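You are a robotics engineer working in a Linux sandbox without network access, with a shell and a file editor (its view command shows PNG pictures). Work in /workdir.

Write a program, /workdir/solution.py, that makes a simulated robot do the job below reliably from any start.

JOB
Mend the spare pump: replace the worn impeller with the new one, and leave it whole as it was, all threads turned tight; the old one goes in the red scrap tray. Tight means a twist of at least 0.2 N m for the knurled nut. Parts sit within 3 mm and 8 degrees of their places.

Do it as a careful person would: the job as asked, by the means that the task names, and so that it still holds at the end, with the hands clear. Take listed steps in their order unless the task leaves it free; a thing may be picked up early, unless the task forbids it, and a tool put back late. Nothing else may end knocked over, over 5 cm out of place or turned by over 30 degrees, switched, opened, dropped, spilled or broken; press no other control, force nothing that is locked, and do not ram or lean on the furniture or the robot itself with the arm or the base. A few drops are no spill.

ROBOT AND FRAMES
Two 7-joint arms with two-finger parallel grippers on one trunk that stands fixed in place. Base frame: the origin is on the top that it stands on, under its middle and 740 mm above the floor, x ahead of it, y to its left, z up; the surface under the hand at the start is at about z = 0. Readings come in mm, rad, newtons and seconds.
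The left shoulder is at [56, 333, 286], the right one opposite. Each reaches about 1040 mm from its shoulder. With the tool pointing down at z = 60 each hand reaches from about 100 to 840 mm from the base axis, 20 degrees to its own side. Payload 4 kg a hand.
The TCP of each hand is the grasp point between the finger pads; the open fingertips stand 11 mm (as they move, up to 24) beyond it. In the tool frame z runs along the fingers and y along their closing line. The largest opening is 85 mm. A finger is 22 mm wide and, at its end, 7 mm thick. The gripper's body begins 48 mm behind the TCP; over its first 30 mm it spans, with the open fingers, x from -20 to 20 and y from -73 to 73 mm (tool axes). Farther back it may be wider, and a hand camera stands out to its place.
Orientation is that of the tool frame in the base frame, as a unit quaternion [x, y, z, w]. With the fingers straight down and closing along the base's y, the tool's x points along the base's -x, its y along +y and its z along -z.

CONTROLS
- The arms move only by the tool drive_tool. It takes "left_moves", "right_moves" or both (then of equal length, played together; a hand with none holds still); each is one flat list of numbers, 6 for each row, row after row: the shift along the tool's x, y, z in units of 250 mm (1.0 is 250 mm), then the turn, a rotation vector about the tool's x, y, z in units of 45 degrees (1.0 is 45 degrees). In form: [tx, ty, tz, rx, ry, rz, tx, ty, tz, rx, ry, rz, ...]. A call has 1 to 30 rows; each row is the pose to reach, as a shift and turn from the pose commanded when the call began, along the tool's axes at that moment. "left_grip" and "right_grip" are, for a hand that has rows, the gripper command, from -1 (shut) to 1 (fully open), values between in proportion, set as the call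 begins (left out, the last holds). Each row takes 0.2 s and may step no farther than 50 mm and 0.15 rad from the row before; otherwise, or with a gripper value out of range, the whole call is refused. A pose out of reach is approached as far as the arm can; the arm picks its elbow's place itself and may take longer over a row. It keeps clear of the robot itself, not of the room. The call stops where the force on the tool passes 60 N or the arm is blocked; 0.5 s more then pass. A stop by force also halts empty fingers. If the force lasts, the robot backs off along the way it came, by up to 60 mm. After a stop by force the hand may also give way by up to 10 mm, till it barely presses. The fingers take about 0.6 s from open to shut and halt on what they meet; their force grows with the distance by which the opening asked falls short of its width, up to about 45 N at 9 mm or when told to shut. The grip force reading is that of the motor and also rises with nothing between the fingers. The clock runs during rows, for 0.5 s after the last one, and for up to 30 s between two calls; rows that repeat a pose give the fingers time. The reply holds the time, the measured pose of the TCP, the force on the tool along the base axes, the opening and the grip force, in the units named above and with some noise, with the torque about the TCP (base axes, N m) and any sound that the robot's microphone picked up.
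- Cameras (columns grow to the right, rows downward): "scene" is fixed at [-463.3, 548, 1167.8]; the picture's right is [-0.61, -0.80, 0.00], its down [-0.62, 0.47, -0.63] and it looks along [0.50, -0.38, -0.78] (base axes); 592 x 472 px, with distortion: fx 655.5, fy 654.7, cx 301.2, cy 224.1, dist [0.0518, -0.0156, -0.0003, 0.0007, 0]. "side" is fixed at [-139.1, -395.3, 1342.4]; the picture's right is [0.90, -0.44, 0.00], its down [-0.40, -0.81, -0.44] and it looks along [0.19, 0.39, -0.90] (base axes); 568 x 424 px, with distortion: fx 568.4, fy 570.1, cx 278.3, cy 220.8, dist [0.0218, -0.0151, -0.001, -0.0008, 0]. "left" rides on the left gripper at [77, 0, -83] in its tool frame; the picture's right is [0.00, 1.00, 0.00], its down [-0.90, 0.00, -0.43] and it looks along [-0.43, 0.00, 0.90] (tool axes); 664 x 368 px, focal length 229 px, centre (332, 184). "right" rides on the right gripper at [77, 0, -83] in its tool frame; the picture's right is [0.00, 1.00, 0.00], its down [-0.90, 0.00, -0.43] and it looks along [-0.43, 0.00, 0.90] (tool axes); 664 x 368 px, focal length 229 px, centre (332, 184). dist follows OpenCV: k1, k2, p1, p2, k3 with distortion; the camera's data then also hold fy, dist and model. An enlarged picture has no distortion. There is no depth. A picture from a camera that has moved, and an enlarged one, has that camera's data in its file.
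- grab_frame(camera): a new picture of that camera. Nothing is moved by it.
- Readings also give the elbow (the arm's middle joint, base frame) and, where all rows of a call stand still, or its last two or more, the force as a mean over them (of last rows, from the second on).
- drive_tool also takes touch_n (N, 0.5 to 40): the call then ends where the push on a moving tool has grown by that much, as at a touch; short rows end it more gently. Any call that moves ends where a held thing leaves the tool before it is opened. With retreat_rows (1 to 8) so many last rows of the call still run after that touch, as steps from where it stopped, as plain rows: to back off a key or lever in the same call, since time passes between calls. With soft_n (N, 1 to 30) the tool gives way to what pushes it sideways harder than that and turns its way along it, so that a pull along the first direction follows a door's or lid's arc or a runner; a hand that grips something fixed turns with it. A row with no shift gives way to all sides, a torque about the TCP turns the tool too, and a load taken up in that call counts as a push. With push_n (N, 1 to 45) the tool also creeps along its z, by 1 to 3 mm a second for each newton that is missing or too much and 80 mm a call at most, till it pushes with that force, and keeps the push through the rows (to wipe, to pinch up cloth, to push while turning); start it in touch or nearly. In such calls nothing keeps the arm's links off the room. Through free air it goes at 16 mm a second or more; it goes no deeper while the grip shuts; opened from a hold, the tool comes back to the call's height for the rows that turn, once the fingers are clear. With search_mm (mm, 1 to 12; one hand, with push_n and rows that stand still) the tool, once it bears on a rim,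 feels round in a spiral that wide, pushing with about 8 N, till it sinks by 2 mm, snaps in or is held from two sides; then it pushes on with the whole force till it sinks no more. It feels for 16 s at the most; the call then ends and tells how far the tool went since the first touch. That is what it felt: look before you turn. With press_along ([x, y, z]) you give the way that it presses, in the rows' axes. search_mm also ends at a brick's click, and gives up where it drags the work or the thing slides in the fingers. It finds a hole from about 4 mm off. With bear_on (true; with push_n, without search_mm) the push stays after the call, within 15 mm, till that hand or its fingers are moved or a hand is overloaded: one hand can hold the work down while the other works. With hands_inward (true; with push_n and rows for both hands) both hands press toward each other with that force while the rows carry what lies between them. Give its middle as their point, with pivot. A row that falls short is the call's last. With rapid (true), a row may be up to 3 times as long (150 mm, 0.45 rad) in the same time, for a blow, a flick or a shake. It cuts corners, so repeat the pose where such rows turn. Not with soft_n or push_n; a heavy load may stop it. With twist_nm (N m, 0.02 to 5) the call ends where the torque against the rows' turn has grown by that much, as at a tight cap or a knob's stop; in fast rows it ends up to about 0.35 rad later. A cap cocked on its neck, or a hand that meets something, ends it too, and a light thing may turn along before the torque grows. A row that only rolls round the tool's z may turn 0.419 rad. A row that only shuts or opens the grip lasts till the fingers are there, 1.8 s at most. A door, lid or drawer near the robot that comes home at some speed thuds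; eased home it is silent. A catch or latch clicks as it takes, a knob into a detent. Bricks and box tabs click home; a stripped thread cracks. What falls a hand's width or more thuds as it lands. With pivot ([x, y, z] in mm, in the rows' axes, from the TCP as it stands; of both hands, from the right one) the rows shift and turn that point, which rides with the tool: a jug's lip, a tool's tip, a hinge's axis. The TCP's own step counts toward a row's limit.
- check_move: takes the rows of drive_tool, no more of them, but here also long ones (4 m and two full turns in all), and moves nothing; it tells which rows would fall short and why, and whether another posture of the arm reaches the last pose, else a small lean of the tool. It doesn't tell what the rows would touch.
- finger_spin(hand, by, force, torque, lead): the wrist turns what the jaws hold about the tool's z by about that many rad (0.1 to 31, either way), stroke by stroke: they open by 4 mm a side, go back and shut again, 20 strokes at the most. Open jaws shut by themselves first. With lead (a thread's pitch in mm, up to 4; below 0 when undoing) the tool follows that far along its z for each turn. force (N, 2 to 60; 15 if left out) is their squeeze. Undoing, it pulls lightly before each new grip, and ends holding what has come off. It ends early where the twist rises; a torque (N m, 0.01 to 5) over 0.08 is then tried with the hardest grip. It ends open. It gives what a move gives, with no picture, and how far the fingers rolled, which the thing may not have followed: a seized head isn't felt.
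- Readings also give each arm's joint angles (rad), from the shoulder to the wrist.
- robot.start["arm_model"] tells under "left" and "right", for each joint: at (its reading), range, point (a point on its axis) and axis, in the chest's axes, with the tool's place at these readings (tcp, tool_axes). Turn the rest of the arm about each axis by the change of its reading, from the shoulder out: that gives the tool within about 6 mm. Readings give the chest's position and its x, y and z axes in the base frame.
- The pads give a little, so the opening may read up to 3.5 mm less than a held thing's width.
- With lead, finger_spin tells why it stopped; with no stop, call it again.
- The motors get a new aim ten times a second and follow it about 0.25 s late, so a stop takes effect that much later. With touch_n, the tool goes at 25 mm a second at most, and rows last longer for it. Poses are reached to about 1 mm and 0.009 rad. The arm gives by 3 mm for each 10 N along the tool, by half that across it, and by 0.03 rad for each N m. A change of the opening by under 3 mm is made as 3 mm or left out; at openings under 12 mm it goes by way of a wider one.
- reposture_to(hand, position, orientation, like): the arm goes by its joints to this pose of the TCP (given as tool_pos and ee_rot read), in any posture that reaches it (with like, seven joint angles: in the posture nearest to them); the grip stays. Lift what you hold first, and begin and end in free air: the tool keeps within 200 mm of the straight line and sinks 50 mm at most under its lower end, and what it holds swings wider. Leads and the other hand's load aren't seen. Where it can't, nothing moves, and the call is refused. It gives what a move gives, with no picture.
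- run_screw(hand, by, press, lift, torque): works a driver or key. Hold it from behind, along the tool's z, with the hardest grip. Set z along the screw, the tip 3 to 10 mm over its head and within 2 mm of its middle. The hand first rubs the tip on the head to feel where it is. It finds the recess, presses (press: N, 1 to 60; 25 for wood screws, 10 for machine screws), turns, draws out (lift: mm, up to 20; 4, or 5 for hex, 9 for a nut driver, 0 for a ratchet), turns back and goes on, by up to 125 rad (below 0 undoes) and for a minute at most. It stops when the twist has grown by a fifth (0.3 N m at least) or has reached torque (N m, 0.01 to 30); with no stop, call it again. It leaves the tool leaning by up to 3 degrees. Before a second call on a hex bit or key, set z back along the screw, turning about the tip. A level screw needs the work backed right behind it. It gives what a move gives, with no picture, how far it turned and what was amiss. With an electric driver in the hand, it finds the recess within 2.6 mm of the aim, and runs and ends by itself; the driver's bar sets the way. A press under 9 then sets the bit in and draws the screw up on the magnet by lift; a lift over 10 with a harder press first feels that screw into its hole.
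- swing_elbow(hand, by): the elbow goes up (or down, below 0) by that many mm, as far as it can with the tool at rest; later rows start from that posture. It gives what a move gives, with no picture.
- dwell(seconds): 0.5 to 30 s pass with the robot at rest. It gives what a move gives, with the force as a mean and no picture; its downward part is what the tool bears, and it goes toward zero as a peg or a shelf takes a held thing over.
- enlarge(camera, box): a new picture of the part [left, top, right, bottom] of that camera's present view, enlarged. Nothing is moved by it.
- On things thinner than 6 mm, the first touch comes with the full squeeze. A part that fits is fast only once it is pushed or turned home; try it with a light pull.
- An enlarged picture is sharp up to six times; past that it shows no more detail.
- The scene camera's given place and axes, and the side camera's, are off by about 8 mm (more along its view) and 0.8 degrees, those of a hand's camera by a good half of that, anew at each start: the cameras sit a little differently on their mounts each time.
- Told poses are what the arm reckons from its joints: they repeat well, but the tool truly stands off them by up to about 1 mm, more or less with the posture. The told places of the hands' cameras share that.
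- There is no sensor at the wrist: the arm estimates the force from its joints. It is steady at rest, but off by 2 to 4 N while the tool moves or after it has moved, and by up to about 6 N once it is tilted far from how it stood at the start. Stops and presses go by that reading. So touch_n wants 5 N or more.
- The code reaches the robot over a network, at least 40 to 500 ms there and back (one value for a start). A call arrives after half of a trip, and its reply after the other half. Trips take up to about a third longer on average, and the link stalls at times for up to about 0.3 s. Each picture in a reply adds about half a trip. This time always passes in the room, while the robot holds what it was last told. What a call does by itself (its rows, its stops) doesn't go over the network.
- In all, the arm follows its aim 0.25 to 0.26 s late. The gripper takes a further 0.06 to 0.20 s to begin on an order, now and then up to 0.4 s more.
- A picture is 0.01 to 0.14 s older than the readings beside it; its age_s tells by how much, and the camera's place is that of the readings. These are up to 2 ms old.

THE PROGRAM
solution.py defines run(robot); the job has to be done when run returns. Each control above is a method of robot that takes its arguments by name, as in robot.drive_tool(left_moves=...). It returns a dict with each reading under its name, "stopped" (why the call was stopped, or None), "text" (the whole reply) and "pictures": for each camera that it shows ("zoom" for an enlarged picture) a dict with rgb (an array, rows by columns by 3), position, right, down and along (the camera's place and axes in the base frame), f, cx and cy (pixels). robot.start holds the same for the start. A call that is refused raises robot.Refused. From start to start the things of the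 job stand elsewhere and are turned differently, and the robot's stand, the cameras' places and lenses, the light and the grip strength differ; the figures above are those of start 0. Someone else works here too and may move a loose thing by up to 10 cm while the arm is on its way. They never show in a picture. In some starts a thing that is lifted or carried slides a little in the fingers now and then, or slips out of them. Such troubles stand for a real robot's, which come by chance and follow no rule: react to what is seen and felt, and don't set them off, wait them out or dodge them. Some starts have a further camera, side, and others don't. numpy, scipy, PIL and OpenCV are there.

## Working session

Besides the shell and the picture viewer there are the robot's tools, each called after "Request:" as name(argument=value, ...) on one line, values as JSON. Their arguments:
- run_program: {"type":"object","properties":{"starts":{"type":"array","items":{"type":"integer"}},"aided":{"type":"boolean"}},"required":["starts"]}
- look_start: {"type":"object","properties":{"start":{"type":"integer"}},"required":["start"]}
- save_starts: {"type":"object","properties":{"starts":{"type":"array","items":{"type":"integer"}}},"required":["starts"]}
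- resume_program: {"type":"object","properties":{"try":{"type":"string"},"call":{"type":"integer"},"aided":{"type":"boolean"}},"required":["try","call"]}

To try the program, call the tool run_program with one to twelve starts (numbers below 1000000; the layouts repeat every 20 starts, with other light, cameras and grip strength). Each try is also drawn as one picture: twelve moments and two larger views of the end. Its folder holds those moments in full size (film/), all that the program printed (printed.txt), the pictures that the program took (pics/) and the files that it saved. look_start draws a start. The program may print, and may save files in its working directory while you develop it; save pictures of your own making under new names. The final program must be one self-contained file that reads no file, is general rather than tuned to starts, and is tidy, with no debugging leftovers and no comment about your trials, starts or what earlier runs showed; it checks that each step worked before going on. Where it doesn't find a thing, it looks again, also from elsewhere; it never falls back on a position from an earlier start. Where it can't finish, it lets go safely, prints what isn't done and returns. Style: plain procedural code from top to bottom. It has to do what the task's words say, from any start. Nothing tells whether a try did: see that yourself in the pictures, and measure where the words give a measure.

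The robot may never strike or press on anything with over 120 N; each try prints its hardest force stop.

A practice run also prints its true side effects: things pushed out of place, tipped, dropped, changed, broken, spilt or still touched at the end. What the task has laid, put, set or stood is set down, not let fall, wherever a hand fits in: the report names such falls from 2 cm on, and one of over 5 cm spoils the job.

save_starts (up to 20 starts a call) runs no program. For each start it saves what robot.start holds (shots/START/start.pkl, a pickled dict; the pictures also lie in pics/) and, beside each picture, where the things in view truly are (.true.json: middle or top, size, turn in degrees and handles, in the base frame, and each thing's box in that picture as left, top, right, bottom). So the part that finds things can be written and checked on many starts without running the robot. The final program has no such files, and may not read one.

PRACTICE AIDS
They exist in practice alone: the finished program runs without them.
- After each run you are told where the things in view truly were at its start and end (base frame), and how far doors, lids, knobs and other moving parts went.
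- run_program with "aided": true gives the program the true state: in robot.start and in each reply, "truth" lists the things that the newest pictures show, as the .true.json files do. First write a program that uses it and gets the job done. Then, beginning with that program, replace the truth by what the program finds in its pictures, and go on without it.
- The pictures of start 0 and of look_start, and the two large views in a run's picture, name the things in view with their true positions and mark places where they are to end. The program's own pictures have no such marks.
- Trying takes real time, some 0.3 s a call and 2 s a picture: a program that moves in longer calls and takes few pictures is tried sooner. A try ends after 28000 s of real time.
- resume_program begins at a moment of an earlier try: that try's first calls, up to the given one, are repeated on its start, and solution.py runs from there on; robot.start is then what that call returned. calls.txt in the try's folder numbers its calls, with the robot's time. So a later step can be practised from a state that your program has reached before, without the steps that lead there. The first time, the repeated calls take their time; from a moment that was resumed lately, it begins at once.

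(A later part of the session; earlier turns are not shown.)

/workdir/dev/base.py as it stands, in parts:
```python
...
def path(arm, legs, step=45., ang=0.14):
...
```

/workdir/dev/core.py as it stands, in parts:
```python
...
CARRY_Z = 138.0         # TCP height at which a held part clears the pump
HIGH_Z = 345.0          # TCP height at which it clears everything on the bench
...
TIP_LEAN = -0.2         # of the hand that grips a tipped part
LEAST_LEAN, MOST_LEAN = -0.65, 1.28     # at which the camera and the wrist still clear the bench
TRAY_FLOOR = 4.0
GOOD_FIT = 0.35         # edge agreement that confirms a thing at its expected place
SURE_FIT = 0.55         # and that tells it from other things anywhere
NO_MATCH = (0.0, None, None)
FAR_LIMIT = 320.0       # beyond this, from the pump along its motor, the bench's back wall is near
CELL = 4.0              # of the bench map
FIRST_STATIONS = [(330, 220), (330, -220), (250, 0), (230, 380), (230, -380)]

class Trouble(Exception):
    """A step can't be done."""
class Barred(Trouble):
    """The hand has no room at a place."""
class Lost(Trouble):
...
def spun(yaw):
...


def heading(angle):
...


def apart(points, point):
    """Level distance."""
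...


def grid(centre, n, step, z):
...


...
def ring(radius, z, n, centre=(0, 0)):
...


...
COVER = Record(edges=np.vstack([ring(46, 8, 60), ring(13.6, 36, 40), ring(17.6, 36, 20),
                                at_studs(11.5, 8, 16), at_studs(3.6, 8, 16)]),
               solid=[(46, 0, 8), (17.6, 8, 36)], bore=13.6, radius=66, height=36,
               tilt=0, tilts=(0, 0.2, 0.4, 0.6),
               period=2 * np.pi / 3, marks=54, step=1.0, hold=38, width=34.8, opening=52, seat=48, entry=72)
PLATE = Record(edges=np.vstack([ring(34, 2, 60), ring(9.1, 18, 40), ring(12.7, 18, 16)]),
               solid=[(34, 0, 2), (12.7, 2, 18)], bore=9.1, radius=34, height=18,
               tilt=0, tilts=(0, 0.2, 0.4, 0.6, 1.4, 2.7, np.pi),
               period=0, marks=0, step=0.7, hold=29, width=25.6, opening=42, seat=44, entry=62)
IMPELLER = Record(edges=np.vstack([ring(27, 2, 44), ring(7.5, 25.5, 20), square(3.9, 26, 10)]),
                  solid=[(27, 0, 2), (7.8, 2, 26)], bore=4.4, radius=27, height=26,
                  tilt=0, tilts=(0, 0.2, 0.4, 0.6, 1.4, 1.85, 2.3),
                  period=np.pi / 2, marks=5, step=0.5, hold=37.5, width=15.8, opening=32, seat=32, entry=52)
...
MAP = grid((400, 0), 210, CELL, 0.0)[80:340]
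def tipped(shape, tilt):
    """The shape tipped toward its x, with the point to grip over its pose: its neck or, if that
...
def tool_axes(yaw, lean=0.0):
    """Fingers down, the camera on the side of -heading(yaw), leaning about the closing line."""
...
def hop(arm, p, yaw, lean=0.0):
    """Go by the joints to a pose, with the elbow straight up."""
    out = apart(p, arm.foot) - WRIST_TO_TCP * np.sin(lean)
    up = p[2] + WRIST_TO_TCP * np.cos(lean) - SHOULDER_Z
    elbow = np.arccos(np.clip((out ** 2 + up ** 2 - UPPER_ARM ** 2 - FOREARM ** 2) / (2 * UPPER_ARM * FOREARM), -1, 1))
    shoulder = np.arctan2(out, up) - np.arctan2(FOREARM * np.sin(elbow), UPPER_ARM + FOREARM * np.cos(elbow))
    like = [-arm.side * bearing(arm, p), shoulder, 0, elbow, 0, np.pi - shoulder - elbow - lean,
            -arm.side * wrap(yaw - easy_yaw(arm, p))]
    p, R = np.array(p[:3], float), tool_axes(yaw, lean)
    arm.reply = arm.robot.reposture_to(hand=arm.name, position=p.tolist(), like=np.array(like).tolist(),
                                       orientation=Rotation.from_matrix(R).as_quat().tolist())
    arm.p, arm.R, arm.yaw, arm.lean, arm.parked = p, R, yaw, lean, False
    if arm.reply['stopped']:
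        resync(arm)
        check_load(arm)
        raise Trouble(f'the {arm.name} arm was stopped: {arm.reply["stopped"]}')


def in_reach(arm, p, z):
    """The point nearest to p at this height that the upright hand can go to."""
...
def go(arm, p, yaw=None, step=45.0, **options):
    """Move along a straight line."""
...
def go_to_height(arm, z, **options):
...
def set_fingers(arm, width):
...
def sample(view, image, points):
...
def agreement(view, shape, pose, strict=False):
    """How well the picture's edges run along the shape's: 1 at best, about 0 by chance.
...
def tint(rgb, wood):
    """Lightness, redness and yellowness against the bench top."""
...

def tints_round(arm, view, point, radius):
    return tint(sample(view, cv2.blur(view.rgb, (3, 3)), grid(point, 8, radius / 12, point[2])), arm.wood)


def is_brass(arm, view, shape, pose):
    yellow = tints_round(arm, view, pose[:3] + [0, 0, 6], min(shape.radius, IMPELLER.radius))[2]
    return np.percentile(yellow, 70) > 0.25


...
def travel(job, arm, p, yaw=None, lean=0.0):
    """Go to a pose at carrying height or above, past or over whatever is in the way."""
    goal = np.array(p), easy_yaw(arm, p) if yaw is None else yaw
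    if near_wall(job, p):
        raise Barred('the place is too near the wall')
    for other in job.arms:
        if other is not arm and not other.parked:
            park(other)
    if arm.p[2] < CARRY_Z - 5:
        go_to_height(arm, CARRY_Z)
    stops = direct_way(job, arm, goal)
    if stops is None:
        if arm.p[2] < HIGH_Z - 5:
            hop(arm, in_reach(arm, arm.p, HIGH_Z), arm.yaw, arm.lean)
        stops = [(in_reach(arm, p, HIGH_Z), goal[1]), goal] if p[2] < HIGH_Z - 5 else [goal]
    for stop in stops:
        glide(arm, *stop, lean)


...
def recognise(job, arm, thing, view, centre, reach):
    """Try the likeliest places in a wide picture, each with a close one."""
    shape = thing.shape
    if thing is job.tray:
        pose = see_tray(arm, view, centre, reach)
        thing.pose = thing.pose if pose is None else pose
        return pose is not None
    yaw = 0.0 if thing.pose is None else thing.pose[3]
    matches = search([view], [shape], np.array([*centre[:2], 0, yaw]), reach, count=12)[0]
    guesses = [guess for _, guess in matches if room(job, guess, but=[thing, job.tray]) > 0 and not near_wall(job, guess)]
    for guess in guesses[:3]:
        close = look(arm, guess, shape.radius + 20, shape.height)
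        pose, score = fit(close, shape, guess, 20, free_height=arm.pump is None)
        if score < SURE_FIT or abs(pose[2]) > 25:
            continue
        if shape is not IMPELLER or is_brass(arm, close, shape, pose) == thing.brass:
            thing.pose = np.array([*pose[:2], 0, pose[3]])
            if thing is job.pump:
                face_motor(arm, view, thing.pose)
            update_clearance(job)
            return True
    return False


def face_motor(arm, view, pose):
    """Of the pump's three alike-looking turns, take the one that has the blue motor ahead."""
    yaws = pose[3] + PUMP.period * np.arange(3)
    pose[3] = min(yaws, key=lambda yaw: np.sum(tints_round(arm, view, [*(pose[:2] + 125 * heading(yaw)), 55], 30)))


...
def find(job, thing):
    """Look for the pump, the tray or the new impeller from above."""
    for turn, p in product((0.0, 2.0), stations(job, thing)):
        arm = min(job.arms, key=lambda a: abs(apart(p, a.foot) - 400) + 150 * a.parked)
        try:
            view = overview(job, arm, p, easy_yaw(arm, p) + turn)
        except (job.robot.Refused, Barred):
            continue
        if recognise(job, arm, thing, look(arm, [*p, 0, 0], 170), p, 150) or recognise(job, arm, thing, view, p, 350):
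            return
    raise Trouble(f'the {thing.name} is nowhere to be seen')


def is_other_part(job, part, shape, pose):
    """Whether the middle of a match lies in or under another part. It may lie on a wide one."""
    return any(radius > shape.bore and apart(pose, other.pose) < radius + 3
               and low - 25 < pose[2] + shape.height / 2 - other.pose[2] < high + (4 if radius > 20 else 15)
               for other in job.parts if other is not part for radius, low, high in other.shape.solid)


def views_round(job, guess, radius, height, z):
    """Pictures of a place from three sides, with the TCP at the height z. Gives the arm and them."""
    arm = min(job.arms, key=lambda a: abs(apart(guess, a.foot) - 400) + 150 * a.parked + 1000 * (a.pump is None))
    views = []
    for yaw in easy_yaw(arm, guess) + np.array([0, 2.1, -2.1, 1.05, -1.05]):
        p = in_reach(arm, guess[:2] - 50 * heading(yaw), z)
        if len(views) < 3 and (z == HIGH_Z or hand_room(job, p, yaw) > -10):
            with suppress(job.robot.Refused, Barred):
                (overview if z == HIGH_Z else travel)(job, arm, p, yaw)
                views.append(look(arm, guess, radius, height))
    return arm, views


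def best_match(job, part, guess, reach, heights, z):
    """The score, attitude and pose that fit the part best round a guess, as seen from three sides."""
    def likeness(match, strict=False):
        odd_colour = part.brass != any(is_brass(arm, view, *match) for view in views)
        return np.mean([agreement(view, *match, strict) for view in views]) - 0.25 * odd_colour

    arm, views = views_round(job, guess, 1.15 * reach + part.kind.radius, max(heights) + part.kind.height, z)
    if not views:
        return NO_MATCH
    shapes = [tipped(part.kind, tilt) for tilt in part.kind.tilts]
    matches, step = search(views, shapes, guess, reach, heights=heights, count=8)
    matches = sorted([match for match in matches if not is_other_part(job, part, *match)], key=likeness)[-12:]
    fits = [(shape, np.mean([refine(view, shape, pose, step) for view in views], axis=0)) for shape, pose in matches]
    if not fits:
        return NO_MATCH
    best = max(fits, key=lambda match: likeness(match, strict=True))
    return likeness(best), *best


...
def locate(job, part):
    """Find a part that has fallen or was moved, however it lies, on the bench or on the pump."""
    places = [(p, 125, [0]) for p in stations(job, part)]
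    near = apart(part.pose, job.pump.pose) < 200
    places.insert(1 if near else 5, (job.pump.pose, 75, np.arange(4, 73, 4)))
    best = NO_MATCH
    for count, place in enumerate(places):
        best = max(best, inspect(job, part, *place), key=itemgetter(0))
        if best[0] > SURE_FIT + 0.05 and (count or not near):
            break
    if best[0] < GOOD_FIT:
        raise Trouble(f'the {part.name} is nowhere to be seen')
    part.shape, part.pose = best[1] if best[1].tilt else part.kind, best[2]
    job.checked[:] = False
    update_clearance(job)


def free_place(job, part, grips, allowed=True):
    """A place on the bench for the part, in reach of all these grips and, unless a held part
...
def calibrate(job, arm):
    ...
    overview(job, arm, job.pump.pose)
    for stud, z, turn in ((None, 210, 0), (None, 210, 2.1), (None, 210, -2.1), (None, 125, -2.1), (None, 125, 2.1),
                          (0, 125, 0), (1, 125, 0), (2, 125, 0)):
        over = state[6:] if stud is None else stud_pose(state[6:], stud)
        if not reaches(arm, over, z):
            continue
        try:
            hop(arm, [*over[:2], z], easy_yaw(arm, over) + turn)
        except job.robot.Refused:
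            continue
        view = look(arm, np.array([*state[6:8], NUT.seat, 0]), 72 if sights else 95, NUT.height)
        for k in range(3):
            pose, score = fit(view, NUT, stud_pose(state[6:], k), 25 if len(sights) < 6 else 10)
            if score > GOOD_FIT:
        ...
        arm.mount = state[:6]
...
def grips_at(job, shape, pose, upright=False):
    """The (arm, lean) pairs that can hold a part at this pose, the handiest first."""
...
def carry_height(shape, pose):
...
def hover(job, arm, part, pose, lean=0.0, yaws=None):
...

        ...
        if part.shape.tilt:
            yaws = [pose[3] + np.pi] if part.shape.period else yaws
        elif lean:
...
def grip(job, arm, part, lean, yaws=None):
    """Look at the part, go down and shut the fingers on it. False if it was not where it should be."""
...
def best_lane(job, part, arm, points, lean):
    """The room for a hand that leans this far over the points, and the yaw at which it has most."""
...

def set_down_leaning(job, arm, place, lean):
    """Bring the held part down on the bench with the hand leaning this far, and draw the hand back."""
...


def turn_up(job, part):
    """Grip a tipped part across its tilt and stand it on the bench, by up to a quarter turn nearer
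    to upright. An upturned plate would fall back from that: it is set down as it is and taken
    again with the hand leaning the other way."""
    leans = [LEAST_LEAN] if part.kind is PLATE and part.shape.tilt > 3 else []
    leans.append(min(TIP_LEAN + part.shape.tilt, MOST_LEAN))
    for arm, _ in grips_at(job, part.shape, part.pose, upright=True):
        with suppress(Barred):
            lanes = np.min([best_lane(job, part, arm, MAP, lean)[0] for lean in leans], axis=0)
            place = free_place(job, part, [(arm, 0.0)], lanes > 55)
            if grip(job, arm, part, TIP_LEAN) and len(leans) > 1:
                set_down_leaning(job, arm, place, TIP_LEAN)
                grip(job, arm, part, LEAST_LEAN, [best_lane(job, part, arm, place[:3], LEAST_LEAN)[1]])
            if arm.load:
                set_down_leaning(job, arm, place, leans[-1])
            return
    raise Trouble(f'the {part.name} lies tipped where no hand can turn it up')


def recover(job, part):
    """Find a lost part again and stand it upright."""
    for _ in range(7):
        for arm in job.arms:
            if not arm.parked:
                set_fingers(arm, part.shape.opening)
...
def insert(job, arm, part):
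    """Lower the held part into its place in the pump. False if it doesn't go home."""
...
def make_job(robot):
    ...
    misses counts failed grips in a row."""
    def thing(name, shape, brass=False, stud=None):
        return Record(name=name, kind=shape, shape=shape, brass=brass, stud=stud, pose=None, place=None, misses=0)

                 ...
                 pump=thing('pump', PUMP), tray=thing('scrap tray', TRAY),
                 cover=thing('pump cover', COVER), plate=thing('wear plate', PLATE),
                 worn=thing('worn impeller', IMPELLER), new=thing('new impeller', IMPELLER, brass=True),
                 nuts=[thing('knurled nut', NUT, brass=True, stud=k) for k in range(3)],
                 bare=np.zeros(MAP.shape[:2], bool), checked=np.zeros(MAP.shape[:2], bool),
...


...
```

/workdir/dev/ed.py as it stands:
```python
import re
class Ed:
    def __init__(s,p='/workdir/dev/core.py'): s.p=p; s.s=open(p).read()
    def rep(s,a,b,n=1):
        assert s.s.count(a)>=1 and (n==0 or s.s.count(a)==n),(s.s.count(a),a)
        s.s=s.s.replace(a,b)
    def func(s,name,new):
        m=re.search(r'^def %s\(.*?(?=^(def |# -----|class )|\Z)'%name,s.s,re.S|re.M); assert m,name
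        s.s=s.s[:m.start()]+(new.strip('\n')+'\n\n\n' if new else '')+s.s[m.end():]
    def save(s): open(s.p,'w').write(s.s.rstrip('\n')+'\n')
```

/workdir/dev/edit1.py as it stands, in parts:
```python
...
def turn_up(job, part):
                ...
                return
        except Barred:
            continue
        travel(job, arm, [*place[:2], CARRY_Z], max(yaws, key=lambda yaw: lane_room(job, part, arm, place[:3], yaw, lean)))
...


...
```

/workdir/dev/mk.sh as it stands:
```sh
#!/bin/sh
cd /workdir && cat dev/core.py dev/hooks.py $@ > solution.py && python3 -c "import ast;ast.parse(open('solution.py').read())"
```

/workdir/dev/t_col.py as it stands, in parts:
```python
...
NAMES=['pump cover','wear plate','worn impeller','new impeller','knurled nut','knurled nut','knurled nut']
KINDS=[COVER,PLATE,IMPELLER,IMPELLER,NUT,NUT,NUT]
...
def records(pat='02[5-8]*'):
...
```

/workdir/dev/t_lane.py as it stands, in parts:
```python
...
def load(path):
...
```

View /workdir/view/s.png

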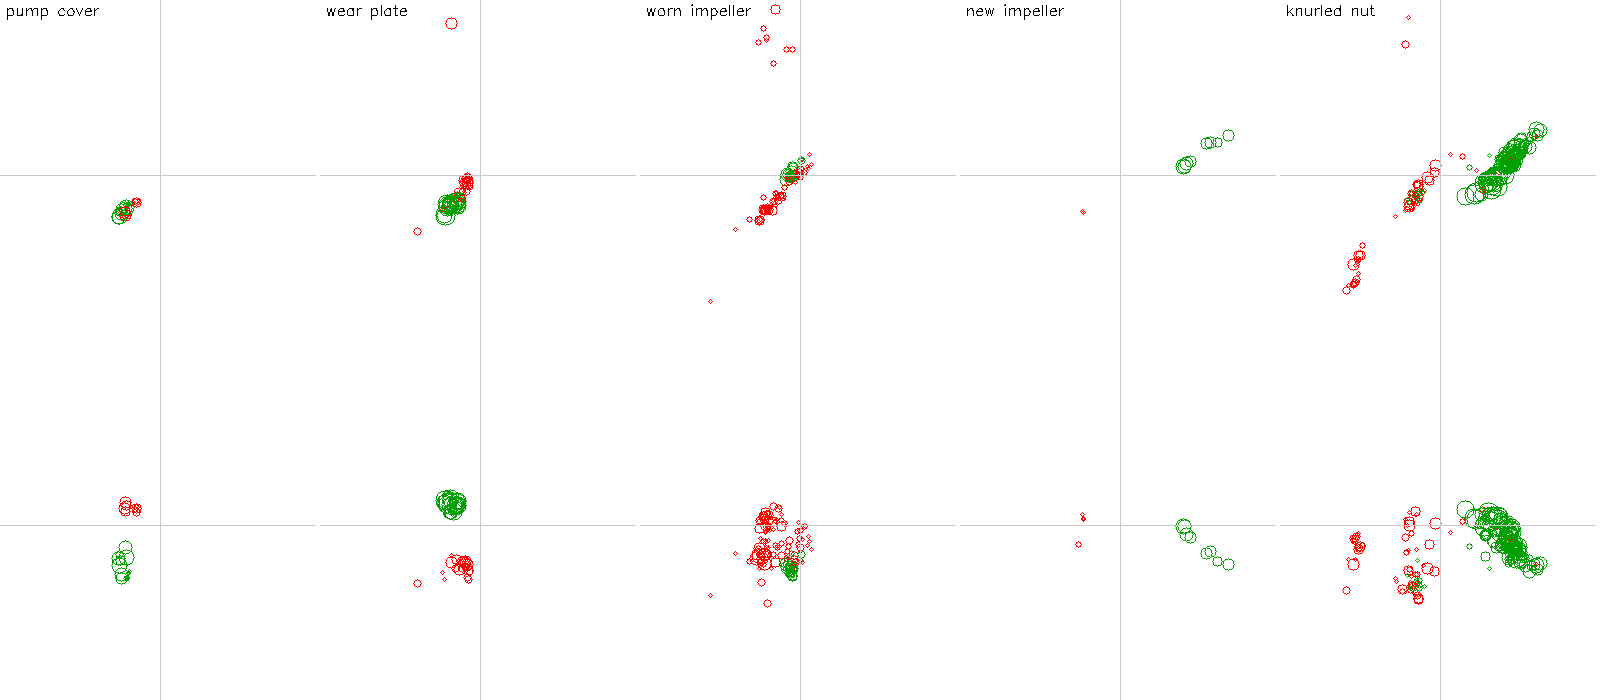

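```bash
cd /workdir/dev; cp core.py core_v6.py; cat > /tmp/e1.py <<'E'
import sys; sys.path.insert(0,'/workdir/dev')
from ed import Ed
e=Ed()
e.rep("""FIRST_STATIONS = [""","""# Colours: the least and the most lightness, redness and yellowness against the bench top.
GREY = (-1.2, -0.25, -0.38), (-0.4, -0.12, -0.2)
WHITE = (0.15, -0.25, -0.35), (0.8, -0.08, -0.12)
BROWN = (-1.2, -0.06, -0.14), (-0.5, 0.1, 0.05)
BRASS = (-1.3, -0.15, 0.2), (0.4, 0.3, 1.0)
FIRST_STATIONS = [""")
e.func('tints_round','''def tints_at(arm, view, points):
    return np.dstack(tint(sample(view, cv2.blur(view.rgb, (3, 3)), points), arm.wood))
''')
e.func('is_brass','''def odd_colour(arm, view, part, shape, pose):
    """From 0, where a match has the part's colour, to 1."""
    radius, low, high = shape.solid[0]
    points = (ring(0.7 * radius, (low + high) / 2, 24)[:, :3] @ shape.turn.T + shape.origin) @ spun(pose[3]).T + pose[:3]
    colour = np.median(tints_at(arm, view, points[None]), axis=(0, 1))
    return min(np.linalg.norm((colour - colour.clip(*part.colour)) / [0.3, 0.06, 0.1]), 1)
''')
e.rep("is_brass(arm, close, shape, pose) == thing.brass:","odd_colour(arm, close, thing, tipped(shape, 0), pose) < 0.5:")
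e.rep("if shape is not IMPELLER or odd","if thing is job.pump or odd")
e.rep("""    pose[3] = min(yaws, key=lambda yaw: np.sum(tints_round(arm, view, [*(pose[:2] + 125 * heading(yaw)), 55], 30)))""",
"""    pose[3] = min(yaws, key=lambda yaw: tints_at(arm, view, grid(pose[:2] + 125 * heading(yaw), 8, 2.5, 55)).sum())""")
e.rep("""        odd_colour = part.brass != any(is_brass(arm, view, *match) for view in views)
        return np.mean([agreement(view, *match, strict) for view in views]) - 0.25 * odd_colour
""","""        oddness = np.median([odd_colour(arm, view, part, *match) for view in views])
        return np.mean([agreement(view, *match, strict) for view in views]) - 0.3 * oddness
""")
e.rep("def thing(name, shape, brass=False, stud=None):","def thing(name, shape, colour=None, stud=None):")
e.rep("brass=brass, stud","colour=colour, stud")
e.rep("thing('pump cover', COVER), plate=thing('wear plate', PLATE)","thing('pump cover', COVER, GREY), plate=thing('wear plate', PLATE, WHITE)")
e.rep("thing('worn impeller', IMPELLER), new=thing('new impeller', IMPELLER, brass=True)","thing('worn impeller', IMPELLER, BROWN), new=thing('new impeller', IMPELLER, BRASS)")
e.rep("NUT, brass=True, stud=k)","NUT, BRASS, k)")
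e.func('is_other_part','''def is_taken(job, part, shape, pose):
    """Whether a match lies within the pump's casing, or its middle in or under another part.
    It may lie on a wide one."""
    if apart(pose, job.pump.pose) < 25 and pose[2] < shape.seat - 5:
        return True
    return any(radius > shape.bore and apart(pose, other.pose) < radius + 3
               and low - 25 < pose[2] + shape.height / 2 - other.pose[2] < high + (4 if radius > 20 else 15)
               for other in job.parts if other is not part for radius, low, high in other.shape.solid)
''')
e.rep("not is_other_part(","not is_taken(")
e.save()
E
python3 /tmp/e1.py; cat > t_col2.py <<'E'
from t_col import *
COLS=[GREY,WHITE,BROWN,BRASS,BRASS,BRASS,BRASS]
out=[]
for f,score,tilt,pose in records():
    d,vs=load(f); wood=[w for w in d['wood'] if w is not None][0]; kind=KINDS[d['part']]
    if d['reach']!=10: continue
    sh=tipped(kind,min(kind.tilts,key=lambda t:abs(t-tilt)))
    ts=[t for t in d['truth'] if NAMES[d['part']] in t['name'] and 'centre' in t]
    dist=min([apart(pose,np.array(t['centre'])) for t in ts]+[999])
    o=np.median([odd_colour(Record(wood=wood),v,Record(colour=COLS[d['part']]),sh,pose) for v in vs])
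    a=np.mean([agreement(v,sh,pose) for v in vs])
    out.append((dist<20,a-0.3*o,o,f[14:-4],NAMES[d['part']][:6],tilt,pose[:3].round().tolist()))
T=sorted([o for o in out if o[0]],key=lambda o:o[1]); F=sorted([o for o in out if not o[0]],key=lambda o:-o[1])
print(len(T),len(F))
for o in T[:16]: print('T %.2f odd %.1f'%o[1:3],*o[3:])
for o in F[:12]: print('F %.2f odd %.1f'%o[1:3],*o[3:])
E
python3 t_col2.py
```

```text
94 137
T -0.09 odd 1.0 026_start62/insp_0172 knurle 0.7 [299.0, -250.0, 14.0]
T -0.08 odd 1.0 027_start75/insp_0253 knurle 1.6 [240.0, -0.0, 0.0]
T -0.07 odd 1.0 027_start65/insp_0152 knurle 1.6 [244.0, 163.0, 0.0]
T -0.05 odd 1.0 027_start72/insp_0297 knurle 3.1 [189.0, 190.0, 0.0]
T -0.05 odd 1.0 027_start72/insp_0270 knurle 0.0 [190.0, 190.0, -0.0]
T -0.05 odd 1.0 027_start72/insp_0239 knurle 3.1 [189.0, 190.0, 0.0]
T -0.03 odd 1.0 027_start75/insp_0238 knurle 1.6 [252.0, -5.0, 8.0]
T -0.00 odd 1.0 027_start72/insp_0254 knurle 3.1 [191.0, 189.0, 4.0]
T 0.01 odd 1.0 027_start76/insp_0183 knurle 1.6 [252.0, -4.0, 8.0]
T 0.06 odd 1.0 026_start54/insp_0269 knurle 1.6 [254.0, -4.0, 0.0]
T 0.23 odd 0.0 028_start81/insp_0512 worn i 2.3 [162.0, 117.0, 2.0]
T 0.27 odd 0.0 027_start76/insp_0414 wear p 0.6 [247.0, -78.0, -0.0]
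T 0.30 odd 0.0 026_start47/insp_0346 pump c 0.6 [439.0, 31.0, 0.0]
T 0.31 odd 0.0 026_start47/insp_0356 pump c 0.6 [439.0, 32.0, 0.0]
T 0.32 odd 0.0 026_start47/insp_0366 pump c 0.6 [439.0, 31.0, 0.0]
T 0.34 odd 0.0 028_start84/insp_0407 worn i 2.3 [335.0, -120.0, 4.0]
F 0.38 odd 1.0 028_start84/insp_0552 worn i 1.9 [561.0, -443.0, 4.0]
F 0.37 odd 1.0 028_start82/insp_0646 worn i 1.9 [609.0, -689.0, 4.0]
F 0.32 odd 0.4 028_start81/insp_0554 worn i 1.9 [347.0, 203.0, 0.0]
F 0.30 odd 0.0 027_start77/insp_0207 knurle 0.7 [267.0, 190.0, -0.0]
F 0.27 odd 1.0 025_start62/insp_0275 knurle 0.0 [260.0, -201.0, 70.0]
F 0.27 odd 0.0 025_start71/insp_0307 knurle 0.7 [331.0, 487.0, 0.0]
F 0.26 odd 0.0 026_start54/insp_0316 knurle 0.0 [279.0, 229.0, 0.0]
F 0.26 odd 0.0 027_start61/insp_0270 knurle 0.0 [36.0, 120.0, 0.0]
F 0.25 odd 1.0 028_start81/insp_0367 pump c 0.0 [160.0, 200.0, 40.0]
F 0.24 odd 1.0 028_start80/insp_0440 worn i 2.3 [400.0, 10.0, 4.0]
F 0.24 odd 1.0 025_start71/insp_0236 knurle 0.0 [210.0, 250.0, 70.0]
F 0.23 odd 0.0 027_start72/insp_0351 knurle 1.6 [296.0, 456.0, 0.0]
```

```bash
cd /workdir/dev; cat > t_tilts.py <<'E'
import glob,pickle,collections
S=collections.defaultdict(set)
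for f in sorted(glob.glob('/workdir/runs/*/insp_*.pkl')):
    d=pickle.load(open(f,'rb'))
    for t in d['truth']:
        if t.get('tilt',0) and t['tilt']>3 and any(k in t['name'] for k in ('nut','impel','cover','plate')): S[t['name']].add((int(t['tilt']),f[14:25]))
for k,v in S.items(): print(k,' '.join('%d(%s)'%(a,b[1:3]+'/'+b[-2:]) for a,b in sorted(v)))
E
python3 t_tilts.py
```

```text
knurled nut 40(25/66) 40(27/68) 40(27/74) 90(23/63) 90(24/63) 90(25/62) 90(25/66) 90(25/67) 90(25/71) 90(26/54) 90(27/68) 90(27/75) 172(25/66) 180(21/53) 180(24/63) 180(25/62) 180(25/66) 180(25/67) 180(27/68) 180(27/72) 180(27/73) 180(27/76) 180(27/77) 180(28/87)
pump cover 33(28/81) 43(28/89) 58(26/47)
wear plate 4(27/74) 4(28/80) 15(28/82) 15(28/85) 179(27/76) 180(27/60) 180(27/61) 180(28/83)
new impeller 7(27/65) 132(27/65)
worn impeller 12(28/82) 106(27/77) 140(28/84) 180(28/81)
```

```bash
cd /workdir/dev; cat > /tmp/e2.py <<'E'
import sys; sys.path.insert(0,'/workdir/dev')
from ed import Ed
e=Ed()
e.rep("- 0.3 * oddness","- 0.4 * oddness")
e.rep("tilts=(0, 0.2, 0.4, 0.6),\n","tilts=(0, 0.2, 0.4, 0.6, 0.8, 1.0),\n")
e.rep("tilts=(0, 0.2, 0.4, 0.6, 1.4, 1.85, 2.3)","tilts=(0, 0.2, 0.4, 0.6, 1.4, 1.85, 2.3, 2.45, np.pi)")
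e.rep("""    arm.reply = arm.robot.reposture_to(hand=arm.name, position=p.tolist(), like=np.array(like).tolist(),
                                       orientation=Rotation.from_matrix(R).as_quat().tolist())
""","""    try:
        arm.reply = arm.robot.reposture_to(hand=arm.name, position=p.tolist(), like=np.array(like).tolist(),
                                           orientation=Rotation.from_matrix(R).as_quat().tolist())
    except arm.robot.Refused as refusal:
        raise Barred(f'the {arm.name} arm has no way to go') from refusal
""")
e.rep("except (job.robot.Refused, Barred):","except Barred:")
e.rep("with suppress(job.robot.Refused, Barred):","with suppress(Barred):")
e.rep("except job.robot.Refused:\n            continue","except Barred:\n            continue",2)
e.rep("""        hop(arm, in_reach(arm, arm.p, HIGH_Z), arm.yaw, arm.lean)
    for angle""","""        hop(arm, in_reach(arm, arm.p, HIGH_Z), arm.yaw)
    for angle""")
e.rep("""            yaws = [pose[3] + np.pi] if part.shape.period else yaws""","""            yaws = [pose[3] + np.pi * (lean < 0)] if part.shape.period else yaws""")
e.func('set_down_leaning','''def rise_upright(arm, z):
    go_to_height(arm, z)
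    arm.lean = 0.0
    go(arm, arm.p)


def set_down_leaning(job, arm, place, lean):
    """Bring the held part down on the bench with the hand leaning this far, and draw the hand back."""
    part = arm.load
    rise_upright(arm, carry_height(part.shape, part.pose))
    travel(job, arm, [*place[:2], arm.p[2]], best_lane(job, part, arm, place[:3], lean)[1])
    arm.lean = lean
    along = tool_axes(arm.yaw, lean)[:, 2]
    behind = place[:3] - 15 * along
    if go(arm, behind + [0, 0, 100], touch_n=20) and go(arm, behind + [0, 0, part.shape.height + 10], touch_n=12):
        go(arm, behind, step=2.0, touch_n=7)
    part.pose = place
    set_fingers(arm, part.shape.opening)
    go(arm, arm.p - 45 * along, touch_n=15)
    rise_upright(arm, CARRY_Z)
''')
e.func('turn_up','''def turn_up(job, part):
    """Grip a tipped part across its tilt and stand it on the bench, by up to a quarter turn nearer
    to upright. An upturned plate would fall back from that: it is set down as it is and taken
    again with the hand leaning the other way. A hand without room for the quarter turn comes
    from the other side, turns the part less, and leaves it where both hands reach."""
    tilt = part.shape.tilt
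    forward = [TIP_LEAN] + [LEAST_LEAN] * (part.kind is PLATE and tilt > 3) + [min(TIP_LEAN + tilt, MOST_LEAN)]
    backward = [-TIP_LEAN, max(-TIP_LEAN - tilt, LEAST_LEAN)]
    for leans, (arm, _) in product((forward, backward), grips_at(job, part.shape, part.pose, upright=True)):
        lanes = np.min([best_lane(job, part, arm, MAP, lean)[0] for lean in leans[1:]], axis=0)
        takers = job.arms if leans is backward and tilt > 1 else [arm]
        try:
            place = free_place(job, part, [(taker, 0.0) for taker in takers], lanes > 55)
            grip(job, arm, part, leans[0])
        except Barred:
            continue
        if arm.load and len(leans) == 3:
            set_down_leaning(job, arm, place, leans[0])
            grip(job, arm, part, leans[1], [best_lane(job, part, arm, place[:3], leans[1])[1]])
        if arm.load:
            set_down_leaning(job, arm, place, leans[-1])
        return
    raise Trouble(f'the {part.name} lies tipped where no hand can turn it up')
''')
e.rep("if best[0] > SURE_FIT + 0.05 and (count or not near):","if best[0] > SURE_FIT - 0.01 * count and (count or not near):")
e.rep("if best[0] < GOOD_FIT:\n        raise Trouble(f'the {part.name} is nowhere","if best[0] < POOR_FIT:\n        raise Trouble(f'the {part.name} is nowhere")
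e.rep("GOOD_FIT = 0.35         # edge agreement that confirms a thing at its expected place\nSURE_FIT = 0.55         # and that tells it from other things anywhere\n",
"POOR_FIT = 0.25         # edge agreement that is worth a try when nothing fits better\nGOOD_FIT = 0.35         # that confirms a thing at its expected place\nSURE_FIT = 0.55         # and that tells it from other things anywhere\n")
e.save()
E
python3 /tmp/e2.py; grep -n "Refused" core.py; cd ..; dev/mk.sh dev/x_drop.py
```

```text
225:    except arm.robot.Refused as refusal:
1372:        except (Trouble, job.robot.Refused) as trouble:
1382:    except (Trouble, robot.Refused) as trouble:
```

```bash
cd /workdir/dev; cat > /tmp/e3.py <<'E'
import sys; sys.path.insert(0,'/workdir/dev')
from ed import Ed
e=Ed()
e.rep("if best[0] > SURE_FIT - 0.01 * count and (count or not near):","if best[0] > GOOD_FIT + 0.1 and (count or not near):")
e.rep("if best[0] < POOR_FIT:","if best[0] < GOOD_FIT:")
e.rep("POOR_FIT = 0.25         # edge agreement that is worth a try when nothing fits better\nGOOD_FIT = 0.35         # that confirms","GOOD_FIT = 0.35         # edge agreement that confirms")
e.save()
E
python3 /tmp/e3.py; cd ..; dev/mk.sh dev/x_drop.py
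```

```text
(no output)
```

Request:
run_program(starts=[80,81,82,83,84,85,87,89], aided=true)

```text
start 80: the program ran to its end; ended at 2592 s after 919 calls; force stops 0; side effects: none; picture: runs/029_start80/film.png
truly, at the start (base frame, mm): new impeller middle [49.0, 183.0, 13.0], turned 33.0 degrees; wear plate middle [210.0, 50.0, 53.0], turned -90.0 degrees; pump cover middle [200.0, 50.0, 66.0], turned -90.0 degrees; knurled nut middle [237.0, 3.0, 63.0], turned -90.0 degrees; knurled nut middle [237.0, 97.0, 63.0], turned -90.0 degrees; knurled nut middle [156.0, 50.0, 63.0], turned -90.0 degrees; red scrap tray top [190.0, -220.0, 4.0], turned -90.0 degrees; leaflet middle [499.0, 138.0, 133.0], turned -86.0 degrees; parts box middle [560.0, 490.0, 58.0], turned -85.0 degrees; scrap tray middle [190.0, -220.0, 15.0], turned -90.0 degrees
truly, at the end (base frame, mm): new impeller middle [210.0, 50.0, 45.0], turned 0.0 degrees; wear plate middle [210.0, 50.0, 53.0], turned -110.0 degrees; pump cover middle [201.0, 49.0, 66.0], turned -90.0 degrees; knurled nut middle [237.0, 3.0, 63.0], turned -34.0 degrees; knurled nut middle [237.0, 97.0, 63.0], turned 83.0 degrees; knurled nut middle [156.0, 50.0, 63.0], turned 35.0 degrees; worn impeller middle [191.0, -222.0, 17.0], turned 26.0 degrees; red scrap tray top [190.0, -220.0, 4.0], turned -90.0 degrees
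The pump is mended.
calls 919 clock 2591.5

start 81: the program ran to its end; ended at 2914 s after 873 calls; force stops 0; side effects: none; picture: runs/029_start81/film.png
truly, at the start (base frame, mm): new impeller middle [51.0, 122.0, 13.0], turned -166.0 degrees; wear plate middle [160.0, 200.0, 53.0], turned -90.0 degrees; pump cover middle [150.0, 200.0, 66.0], turned -90.0 degrees; knurled nut middle [187.0, 153.0, 63.0], turned -90.0 degrees; knurled nut middle [187.0, 247.0, 63.0], turned -90.0 degrees; knurled nut middle [106.0, 200.0, 63.0], turned -90.0 degrees; red scrap tray top [140.0, -70.0, 4.0], turned -90.0 degrees; leaflet middle [462.0, 185.0, 133.0], turned -81.0 degrees; parts box middle [510.0, 640.0, 58.0], turned -85.0 degrees; scrap tray middle [140.0, -70.0, 15.0], turned -90.0 degrees
truly, at the end (base frame, mm): new impeller middle [51.0, 122.0, 13.0], turned -166.0 degrees; wear plate middle [196.0, 26.0, 9.0], turned -31.0 degrees; pump cover middle [321.0, -136.0, 18.0], turned 106.0 degrees; knurled nut middle [353.0, -278.0, 8.0], turned -8.0 degrees; knurled nut middle [260.0, 60.0, 8.0], turned 144.0 degrees; knurled nut middle [283.0, -16.0, 8.0], turned -151.0 degrees; worn impeller middle [145.0, 99.0, 15.0], turned -156.0 degrees; red scrap tray top [140.0, -70.0, 4.0], turned -90.0 degrees
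Stopped: the worn impeller could not be stood upright
Not done: scrap the worn impeller; put in the new impeller; put back the wear plate and the cover; tighten the nuts
calls 845 clock 2913.7

start 82: the program ran to its end; ended at 2456 s after 949 calls; force stops 0; side effects: none; picture: runs/029_start82/film.png
truly, at the start (base frame, mm): new impeller middle [205.0, 99.0, 13.0], turned -63.0 degrees; wear plate middle [260.0, -200.0, 53.0], turned -90.0 degrees; pump cover middle [250.0, -200.0, 66.0], turned -90.0 degrees; knurled nut middle [287.0, -247.0, 63.0], turned -90.0 degrees; knurled nut middle [287.0, -153.0, 63.0], turned -90.0 degrees; knurled nut middle [206.0, -200.0, 63.0], turned -90.0 degrees; worn impeller middle [260.0, -200.0, 45.0], turned -90.0 degrees; red scrap tray top [240.0, -470.0, 4.0], turned -90.0 degrees; leaflet middle [568.0, -263.0, 133.0], turned -100.0 degrees; scrap tray middle [240.0, -470.0, 15.0], turned -90.0 degrees; parts box middle [610.0, 240.0, 58.0], turned -85.0 degrees
truly, at the end (base frame, mm): new impeller middle [260.0, -200.0, 45.0], turned -89.0 degrees; wear plate middle [260.0, -200.0, 53.0], turned -10.0 degrees; pump cover middle [251.0, -200.0, 66.0], turned -90.0 degrees; knurled nut middle [287.0, -247.0, 63.0], turned -20.0 degrees; knurled nut middle [287.0, -153.0, 63.0], turned 14.0 degrees; knurled nut middle [206.0, -200.0, 63.0], turned -2.0 degrees; worn impeller middle [248.0, -468.0, 17.0], turned -84.0 degrees; red scrap tray top [240.0, -470.0, 4.0], turned -90.0 degrees
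The pump is mended.
calls 948 clock 2455.6

start 83: the program ran to its end; ended at 1467 s after 508 calls; force stops 0; side effects: none; picture: runs/029_start83/film.png
truly, at the start (base frame, mm): new impeller middle [142.0, 188.0, 13.0], turned 124.0 degrees; wear plate middle [210.0, 50.0, 53.0], turned -90.0 degrees; pump cover middle [200.0, 50.0, 66.0], turned -90.0 degrees; knurled nut middle [237.0, 3.0, 63.0], turned -90.0 degrees; knurled nut middle [237.0, 97.0, 63.0], turned -90.0 degrees; knurled nut middle [156.0, 50.0, 63.0], turned -90.0 degrees; worn impeller middle [210.0, 50.0, 45.0], turned -90.0 degrees; red scrap tray top [190.0, -220.0, 4.0], turned -90.0 degrees; leaflet middle [520.0, -39.0, 133.0], turned -90.0 degrees; parts box middle [560.0, 490.0, 58.0], turned -85.0 degrees; scrap tray middle [190.0, -220.0, 15.0], turned -90.0 degrees
truly, at the end (base frame, mm): new impeller middle [141.0, 189.0, 13.0], turned 124.0 degrees; wear plate middle [210.0, 50.0, 53.0], turned -90.0 degrees; pump cover middle [188.0, 169.0, 18.0], turned 154.0 degrees; knurled nut middle [423.0, 296.0, 8.0], turned 96.0 degrees; knurled nut middle [310.0, -85.0, 8.0], turned 10.0 degrees; knurled nut middle [358.0, 348.0, 8.0], turned 115.0 degrees; worn impeller middle [210.0, 50.0, 45.0], turned -90.0 degrees; red scrap tray top [190.0, -220.0, 4.0], turned -90.0 degrees
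Stopped: the pump cover is nowhere to be seen
Not done: open the pump; scrap the worn impeller; put in the new impeller; put back the wear plate and the cover; tighten the nuts
calls 505 clock 1467.1

start 84: the program ran to its end; ended at 3056 s after 1097 calls; force stops 0; side effects: none; picture: runs/029_start84/film.png
truly, at the start (base frame, mm): new impeller middle [321.0, 176.0, 13.0], turned -171.0 degrees; wear plate middle [210.0, 50.0, 53.0], turned -90.0 degrees; pump cover middle [200.0, 50.0, 66.0], turned -90.0 degrees; knurled nut middle [237.0, 3.0, 63.0], turned -90.0 degrees; knurled nut middle [237.0, 97.0, 63.0], turned -90.0 degrees; knurled nut middle [156.0, 50.0, 63.0], turned -90.0 degrees; worn impeller middle [210.0, 50.0, 45.0], turned -90.0 degrees; red scrap tray top [190.0, -220.0, 4.0], turned -90.0 degrees; leaflet middle [502.0, 4.0, 133.0], turned -95.0 degrees; parts box middle [560.0, 490.0, 58.0], turned -85.0 degrees; scrap tray middle [190.0, -220.0, 15.0], turned -90.0 degrees; thread tape middle [570.0, -430.0, 8.0], turned -90.0 degrees
truly, at the end (base frame, mm): new impeller middle [210.0, 50.0, 45.0], turned -179.0 degrees; wear plate middle [210.0, 50.0, 53.0], turned 137.0 degrees; pump cover middle [201.0, 49.0, 66.0], turned -90.0 degrees; knurled nut middle [237.0, 3.0, 63.0], turned -4.0 degrees; knurled nut middle [237.0, 97.0, 63.0], turned 155.0 degrees; knurled nut middle [156.0, 50.0, 63.0], turned 36.0 degrees; worn impeller middle [191.0, -222.0, 17.0], turned 53.0 degrees; red scrap tray top [190.0, -222.0, 4.0], turned -91.0 degrees
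The pump is mended.
calls 1097 clock 3055.9

start 85: the program ran to its end; ended at 2309 s after 672 calls; force stops 0; side effects: none; picture: runs/029_start85/film.png
truly, at the start (base frame, mm): new impeller middle [329.0, 434.0, 13.0], turned -163.0 degrees; wear plate middle [210.0, 200.0, 53.0], turned -90.0 degrees; pump cover middle [200.0, 200.0, 66.0], turned -90.0 degrees; knurled nut middle [237.0, 153.0, 63.0], turned -90.0 degrees; knurled nut middle [237.0, 247.0, 63.0], turned -90.0 degrees; knurled nut middle [156.0, 200.0, 63.0], turned -90.0 degrees; worn impeller middle [210.0, 200.0, 45.0], turned -90.0 degrees; red scrap tray top [190.0, -70.0, 4.0], turned -90.0 degrees; leaflet middle [499.0, 197.0, 133.0], turned -93.0 degrees; parts box middle [560.0, 640.0, 58.0], turned -85.0 degrees; scrap tray middle [190.0, -70.0, 15.0], turned -90.0 degrees
truly, at the end (base frame, mm): new impeller middle [405.0, -62.0, 13.0], turned -38.0 degrees; wear plate middle [184.0, 28.0, 9.0], turned 41.0 degrees; pump cover middle [331.0, -207.0, 18.0], turned -65.0 degrees; knurled nut middle [308.0, -99.0, 8.0], turned -41.0 degrees; knurled nut middle [284.0, 88.0, 8.0], turned 30.0 degrees; knurled nut middle [286.0, 29.0, 8.0], turned -53.0 degrees; worn impeller middle [193.0, -67.0, 17.0], turned -138.0 degrees; red scrap tray top [190.0, -71.0, 4.0], turned -90.0 degrees
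Stopped: the new impeller is nowhere to be seen
Not done: put in the new impeller; put back the wear plate and the cover; tighten the nuts
calls 667 clock 2309.1

start 87: the program ran to its end; ended at 3714 s after 1246 calls; force stops 0; side effects: none; picture: runs/029_start87/film.png
truly, at the start (base frame, mm): new impeller middle [567.0, 372.0, 13.0], turned -170.0 degrees; wear plate middle [290.0, 134.0, 53.0], turned -135.0 degrees; pump cover middle [283.0, 141.0, 66.0], turned -135.0 degrees; knurled nut middle [276.0, 82.0, 63.0], turned -135.0 degrees; knurled nut middle [342.0, 148.0, 63.0], turned -135.0 degrees; knurled nut middle [252.0, 173.0, 63.0], turned -135.0 degrees; worn impeller middle [290.0, 134.0, 45.0], turned -135.0 degrees; red scrap tray top [209.0, 260.0, 4.0], turned 135.0 degrees; leaflet middle [512.0, -48.0, 133.0], turned -128.0 degrees; scrap tray middle [209.0, 260.0, 15.0], turned 135.0 degrees
truly, at the end (base frame, mm): new impeller middle [290.0, 134.0, 45.0], turned 135.0 degrees; wear plate middle [290.0, 135.0, 53.0], turned -45.0 degrees; pump cover middle [299.0, 136.0, 66.0], turned 105.0 degrees; knurled nut middle [276.0, 82.0, 63.0], turned -49.0 degrees; knurled nut middle [342.0, 148.0, 63.0], turned -63.0 degrees; knurled nut middle [252.0, 173.0, 63.0], turned -40.0 degrees; worn impeller middle [209.0, 261.0, 17.0], turned -19.0 degrees; red scrap tray top [210.0, 258.0, 4.0], turned 136.0 degrees
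The pump is mended.
calls 1239 clock 3713.8

start 89: the program ran to its end; ended at 2014 s after 834 calls; force stops 0; side effects: none; picture: runs/029_start89/film.png
truly, at the start (base frame, mm): new impeller middle [296.0, 102.0, 13.0], turned 48.0 degrees; wear plate middle [325.0, -170.0, 53.0], turned -45.0 degrees; pump cover middle [318.0, -177.0, 66.0], turned -45.0 degrees; knurled nut middle [377.0, -184.0, 63.0], turned -45.0 degrees; knurled nut middle [311.0, -117.0, 63.0], turned -45.0 degrees; knurled nut middle [287.0, -208.0, 63.0], turned -45.0 degrees; worn impeller middle [325.0, -170.0, 45.0], turned -45.0 degrees; red scrap tray top [502.0, -375.0, 4.0], turned -45.0 degrees; leaflet middle [573.0, -28.0, 133.0], turned -55.0 degrees; scrap tray middle [502.0, -375.0, 15.0], turned -45.0 degrees
truly, at the end (base frame, mm): new impeller middle [325.0, -169.0, 45.0], turned 135.0 degrees; wear plate middle [325.0, -169.0, 53.0], turned -42.0 degrees; pump cover middle [323.0, -159.0, 66.0], turned -165.0 degrees; knurled nut middle [377.0, -184.0, 63.0], turned 9.0 degrees; knurled nut middle [311.0, -117.0, 63.0], turned 49.0 degrees; knurled nut middle [287.0, -208.0, 63.0], turned 45.0 degrees; worn impeller middle [503.0, -375.0, 17.0], turned -82.0 degrees; red scrap tray top [502.0, -375.0, 4.0], turned -45.0 degrees; parts box middle [262.0, 389.0, 58.0], turned -40.0 degrees
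The pump is mended.
calls 833 clock 2014.0
```

```bash
cd /workdir; python3 dev/drops.py '029_*' | cut -c1-220; for s in 83 85; do grep "DROP\|inspect\|! " runs/029_start$s/log.txt | tail -n 40 | grep -v "\-> 0.00\|-> -0\|-> 0.[01]" | cut -c1-150 | head -12; done
```

```text
029_start80 The pump is mended.
   293 plate .74@215,-83,2:0/0
   335 impeller .65@268,-72,0:143/140 .59@316,569,0:0/0
   453 impeller .57@186,71,48:0/0
   545 cover .72@280,158,2:0/2
   694 nut .62@268,-58,0:178/180 .79@325,-82,0:0/0
029_start81 Stopped: the worn impeller could not be stood upright
   354 cover .69@190,90,0:34/32 .73@312,-138,0:0/0
   441 plate .76@196,26,2:0/0
   477 impeller .63@141,93,0:143/140 miss .62@141,93,0:143/140 miss .63@141,93,0:143/140 miss .63@141,93,0:143/140 miss .62@141,93,0:143/140 miss .63@141,93,0:143/140 miss .62@141,93,0:143/140 miss FAIL None
029_start82 The pump is mended.
   310 plate .75@250,-200,50:11/15 .77@337,96,2:0/0
   391 impeller .53@216,-97,0:11/11 .58@143,-197,0:0/0
   512 impeller .58@255,-175,50:0/3
   600 cover .70@168,-150,2:11/14 .73@260,-42,0:0/0
029_start83 Stopped: the pump cover is nowhere to be seen
   302 cover FAIL None
029_start84 The pump is mended.
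   308 plate .72@172,-98,4:11/16 .75@336,450,0:0/0
   396 impeller .51@243,-133,0:0/0
   458 impeller .59@224,62,50:0/3
   497 impeller .57@230,63,50:0/3
   589 cover .74@295,199,0:11/10 .77@298,257,0:0/0
   698 nut .73@252,166,0:0/0
   732 nut .62@262,118,4:178/180 miss .64@262,118,4:178/180 .65@317,567,0:0/0
029_start85 Stopped: the new impeller is nowhere to be seen
   313 plate .72@194,170,46:11/15 .76@204,64,2:0/0
   403 impeller .57@245,45,0:0/0 miss
   501 impeller FAIL .71@405,-63,0:0/0
029_start87 The pump is mended.
   160 nut .59@245,-102,0:178/180 .73@165,-186,0:0/0
   356 cover .50@339,219,4:23/31 .69@352,225,2:0/2
   440 plate .72@257,115,44:11/15 .80@188,33,2:0/0
   541 impeller .71@212,239,4:143/140 .47@195,-70,0:80/90 .59@460,374,0:0/0
   870 impeller .67@566,375,0:0/0
   1141 nut .77@356,391,0:0/0
029_start89 The pump is mended.
   305 cover .52@264,-101,0:57/X .69@167,195,0:0/0
   390 plate .78@390,-237,2:0/4
   432 impeller .55@336,-182,48:0/3
   503 impeller .63@268,-14,0:0/0
 301  608.6    DROP pump cover [253.6 129.7 138.0 0.0] 90.0
 302  610.0    ! set_down Lost('the pump cover slipped out of the fingers')
 312  634.5     inspect pump cover [253.5 129.6] 1 -> 0.22 0.4 [258.6 81.0 0.0 -149.5] true [183.6 160.0 0.0 -116.0] 180 14s
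 318  672.8     inspect pump cover [258.6  81.0] 3 -> 0.21 1.0 [263.8 73.5 2.0 -156.5] true [183.6 160.0 0.0 -116.0] 180 9s
 327  707.0     inspect pump cover [211.3  50.2] 18 -> 0.20 1.0 [266.8 -1.9 4.0 -86.8] true [183.6 160.0 0.0 -116.0] 180 106s
 333  762.4     inspect pump cover [266.8  -1.9] 5 -> 0.27 1.0 [269.6 -11.5 8.0 -90.8] true [183.6 160.0 0.0 -116.0] 180 14s
 352  839.0     inspect pump cover [311.1 290.3] 1 -> 0.41 0.0 [193.0 178.6 0.0 -0.3] true [183.6 160.0 0.0 -116.0] 180 13s
 358  876.0     inspect pump cover [193.0 178.6] 3 -> 0.21 0.6 [182.9 181.0 0.0 -169.2] true [183.6 160.0 0.0 -116.0] 180 10s
 381  947.6     inspect pump cover [ 91.1 290.1] 1 -> 0.40 0.0 [193.2 178.8 0.0 -0.3] true [183.6 160.0 0.0 -116.0] 180 19s
 388  988.8     inspect pump cover [193.2 178.8] 3 -> 0.31 0.0 [195.1 177.6 -0.0 -0.3] true [183.6 160.0 0.0 -116.0] 180 10s
 502 1445.4     ! locate Trouble('the pump cover is nowhere to be seen')
 502 1445.4    ! recover Trouble('the pump cover is nowhere to be seen')
 312  757.7    DROP wear plate [209.2 175.3 138.0 0.0] 25.0
 313  759.6    ! set_down Lost('the wear plate slipped out of the fingers')
 323  785.5     inspect wear plate [209.4 175.2] 1 -> 0.27 0.0 [206.9 170.5 -0.0 -0.0] true [194.0 171.0 40.0 18.0] 15 16s
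 338  867.2     inspect wear plate [209.5 200.1] 18 -> 0.89 0.2 [193.5 169.8 44.0 -127.1] true [194.0 171.0 40.0 18.0] 15 120s
 344  925.2     inspect wear plate [193.5 169.8] 5 -> 0.72 0.2 [193.5 170.2 46.0 -123.8] true [194.0 171.0 40.0 18.0] 15 13s
 375 1020.4     inspect wear plate [204.0  64.0] 1 -> 0.90 0.0 [204.0 64.1 0.0 0.0] true [204.0 65.0 0.0 140.0] 0 18s
 381 1065.9     inspect wear plate [204.0  64.1] 3 -> 0.76 0.0 [204.2 64.3 2.0 0.0] true [204.0 65.0 0.0 140.0] 0 10s
 402 1155.9    DROP worn impeller [205.8 149.5 138.0 0.0] 51.0
 403 1157.1    ! lay_in_tray Lost('the worn impeller slipped out of the fingers')
 413 1183.0     inspect worn impeller [205.8 148.7] 1 -> 0.64 0.0 [245.0 44.8 -0.0 0.2] true [245.0 46.0 0.0 56.0] 0 21s
 419 1231.9     inspect worn impeller [245.0  44.8] 3 -> 0.57 0.0 [244.8 45.1 -0.0 0.2] true [245.0 46.0 0.0 56.0] 0 11s
 501 1451.2     ! grip Lost('the new impeller is not where it was')
```

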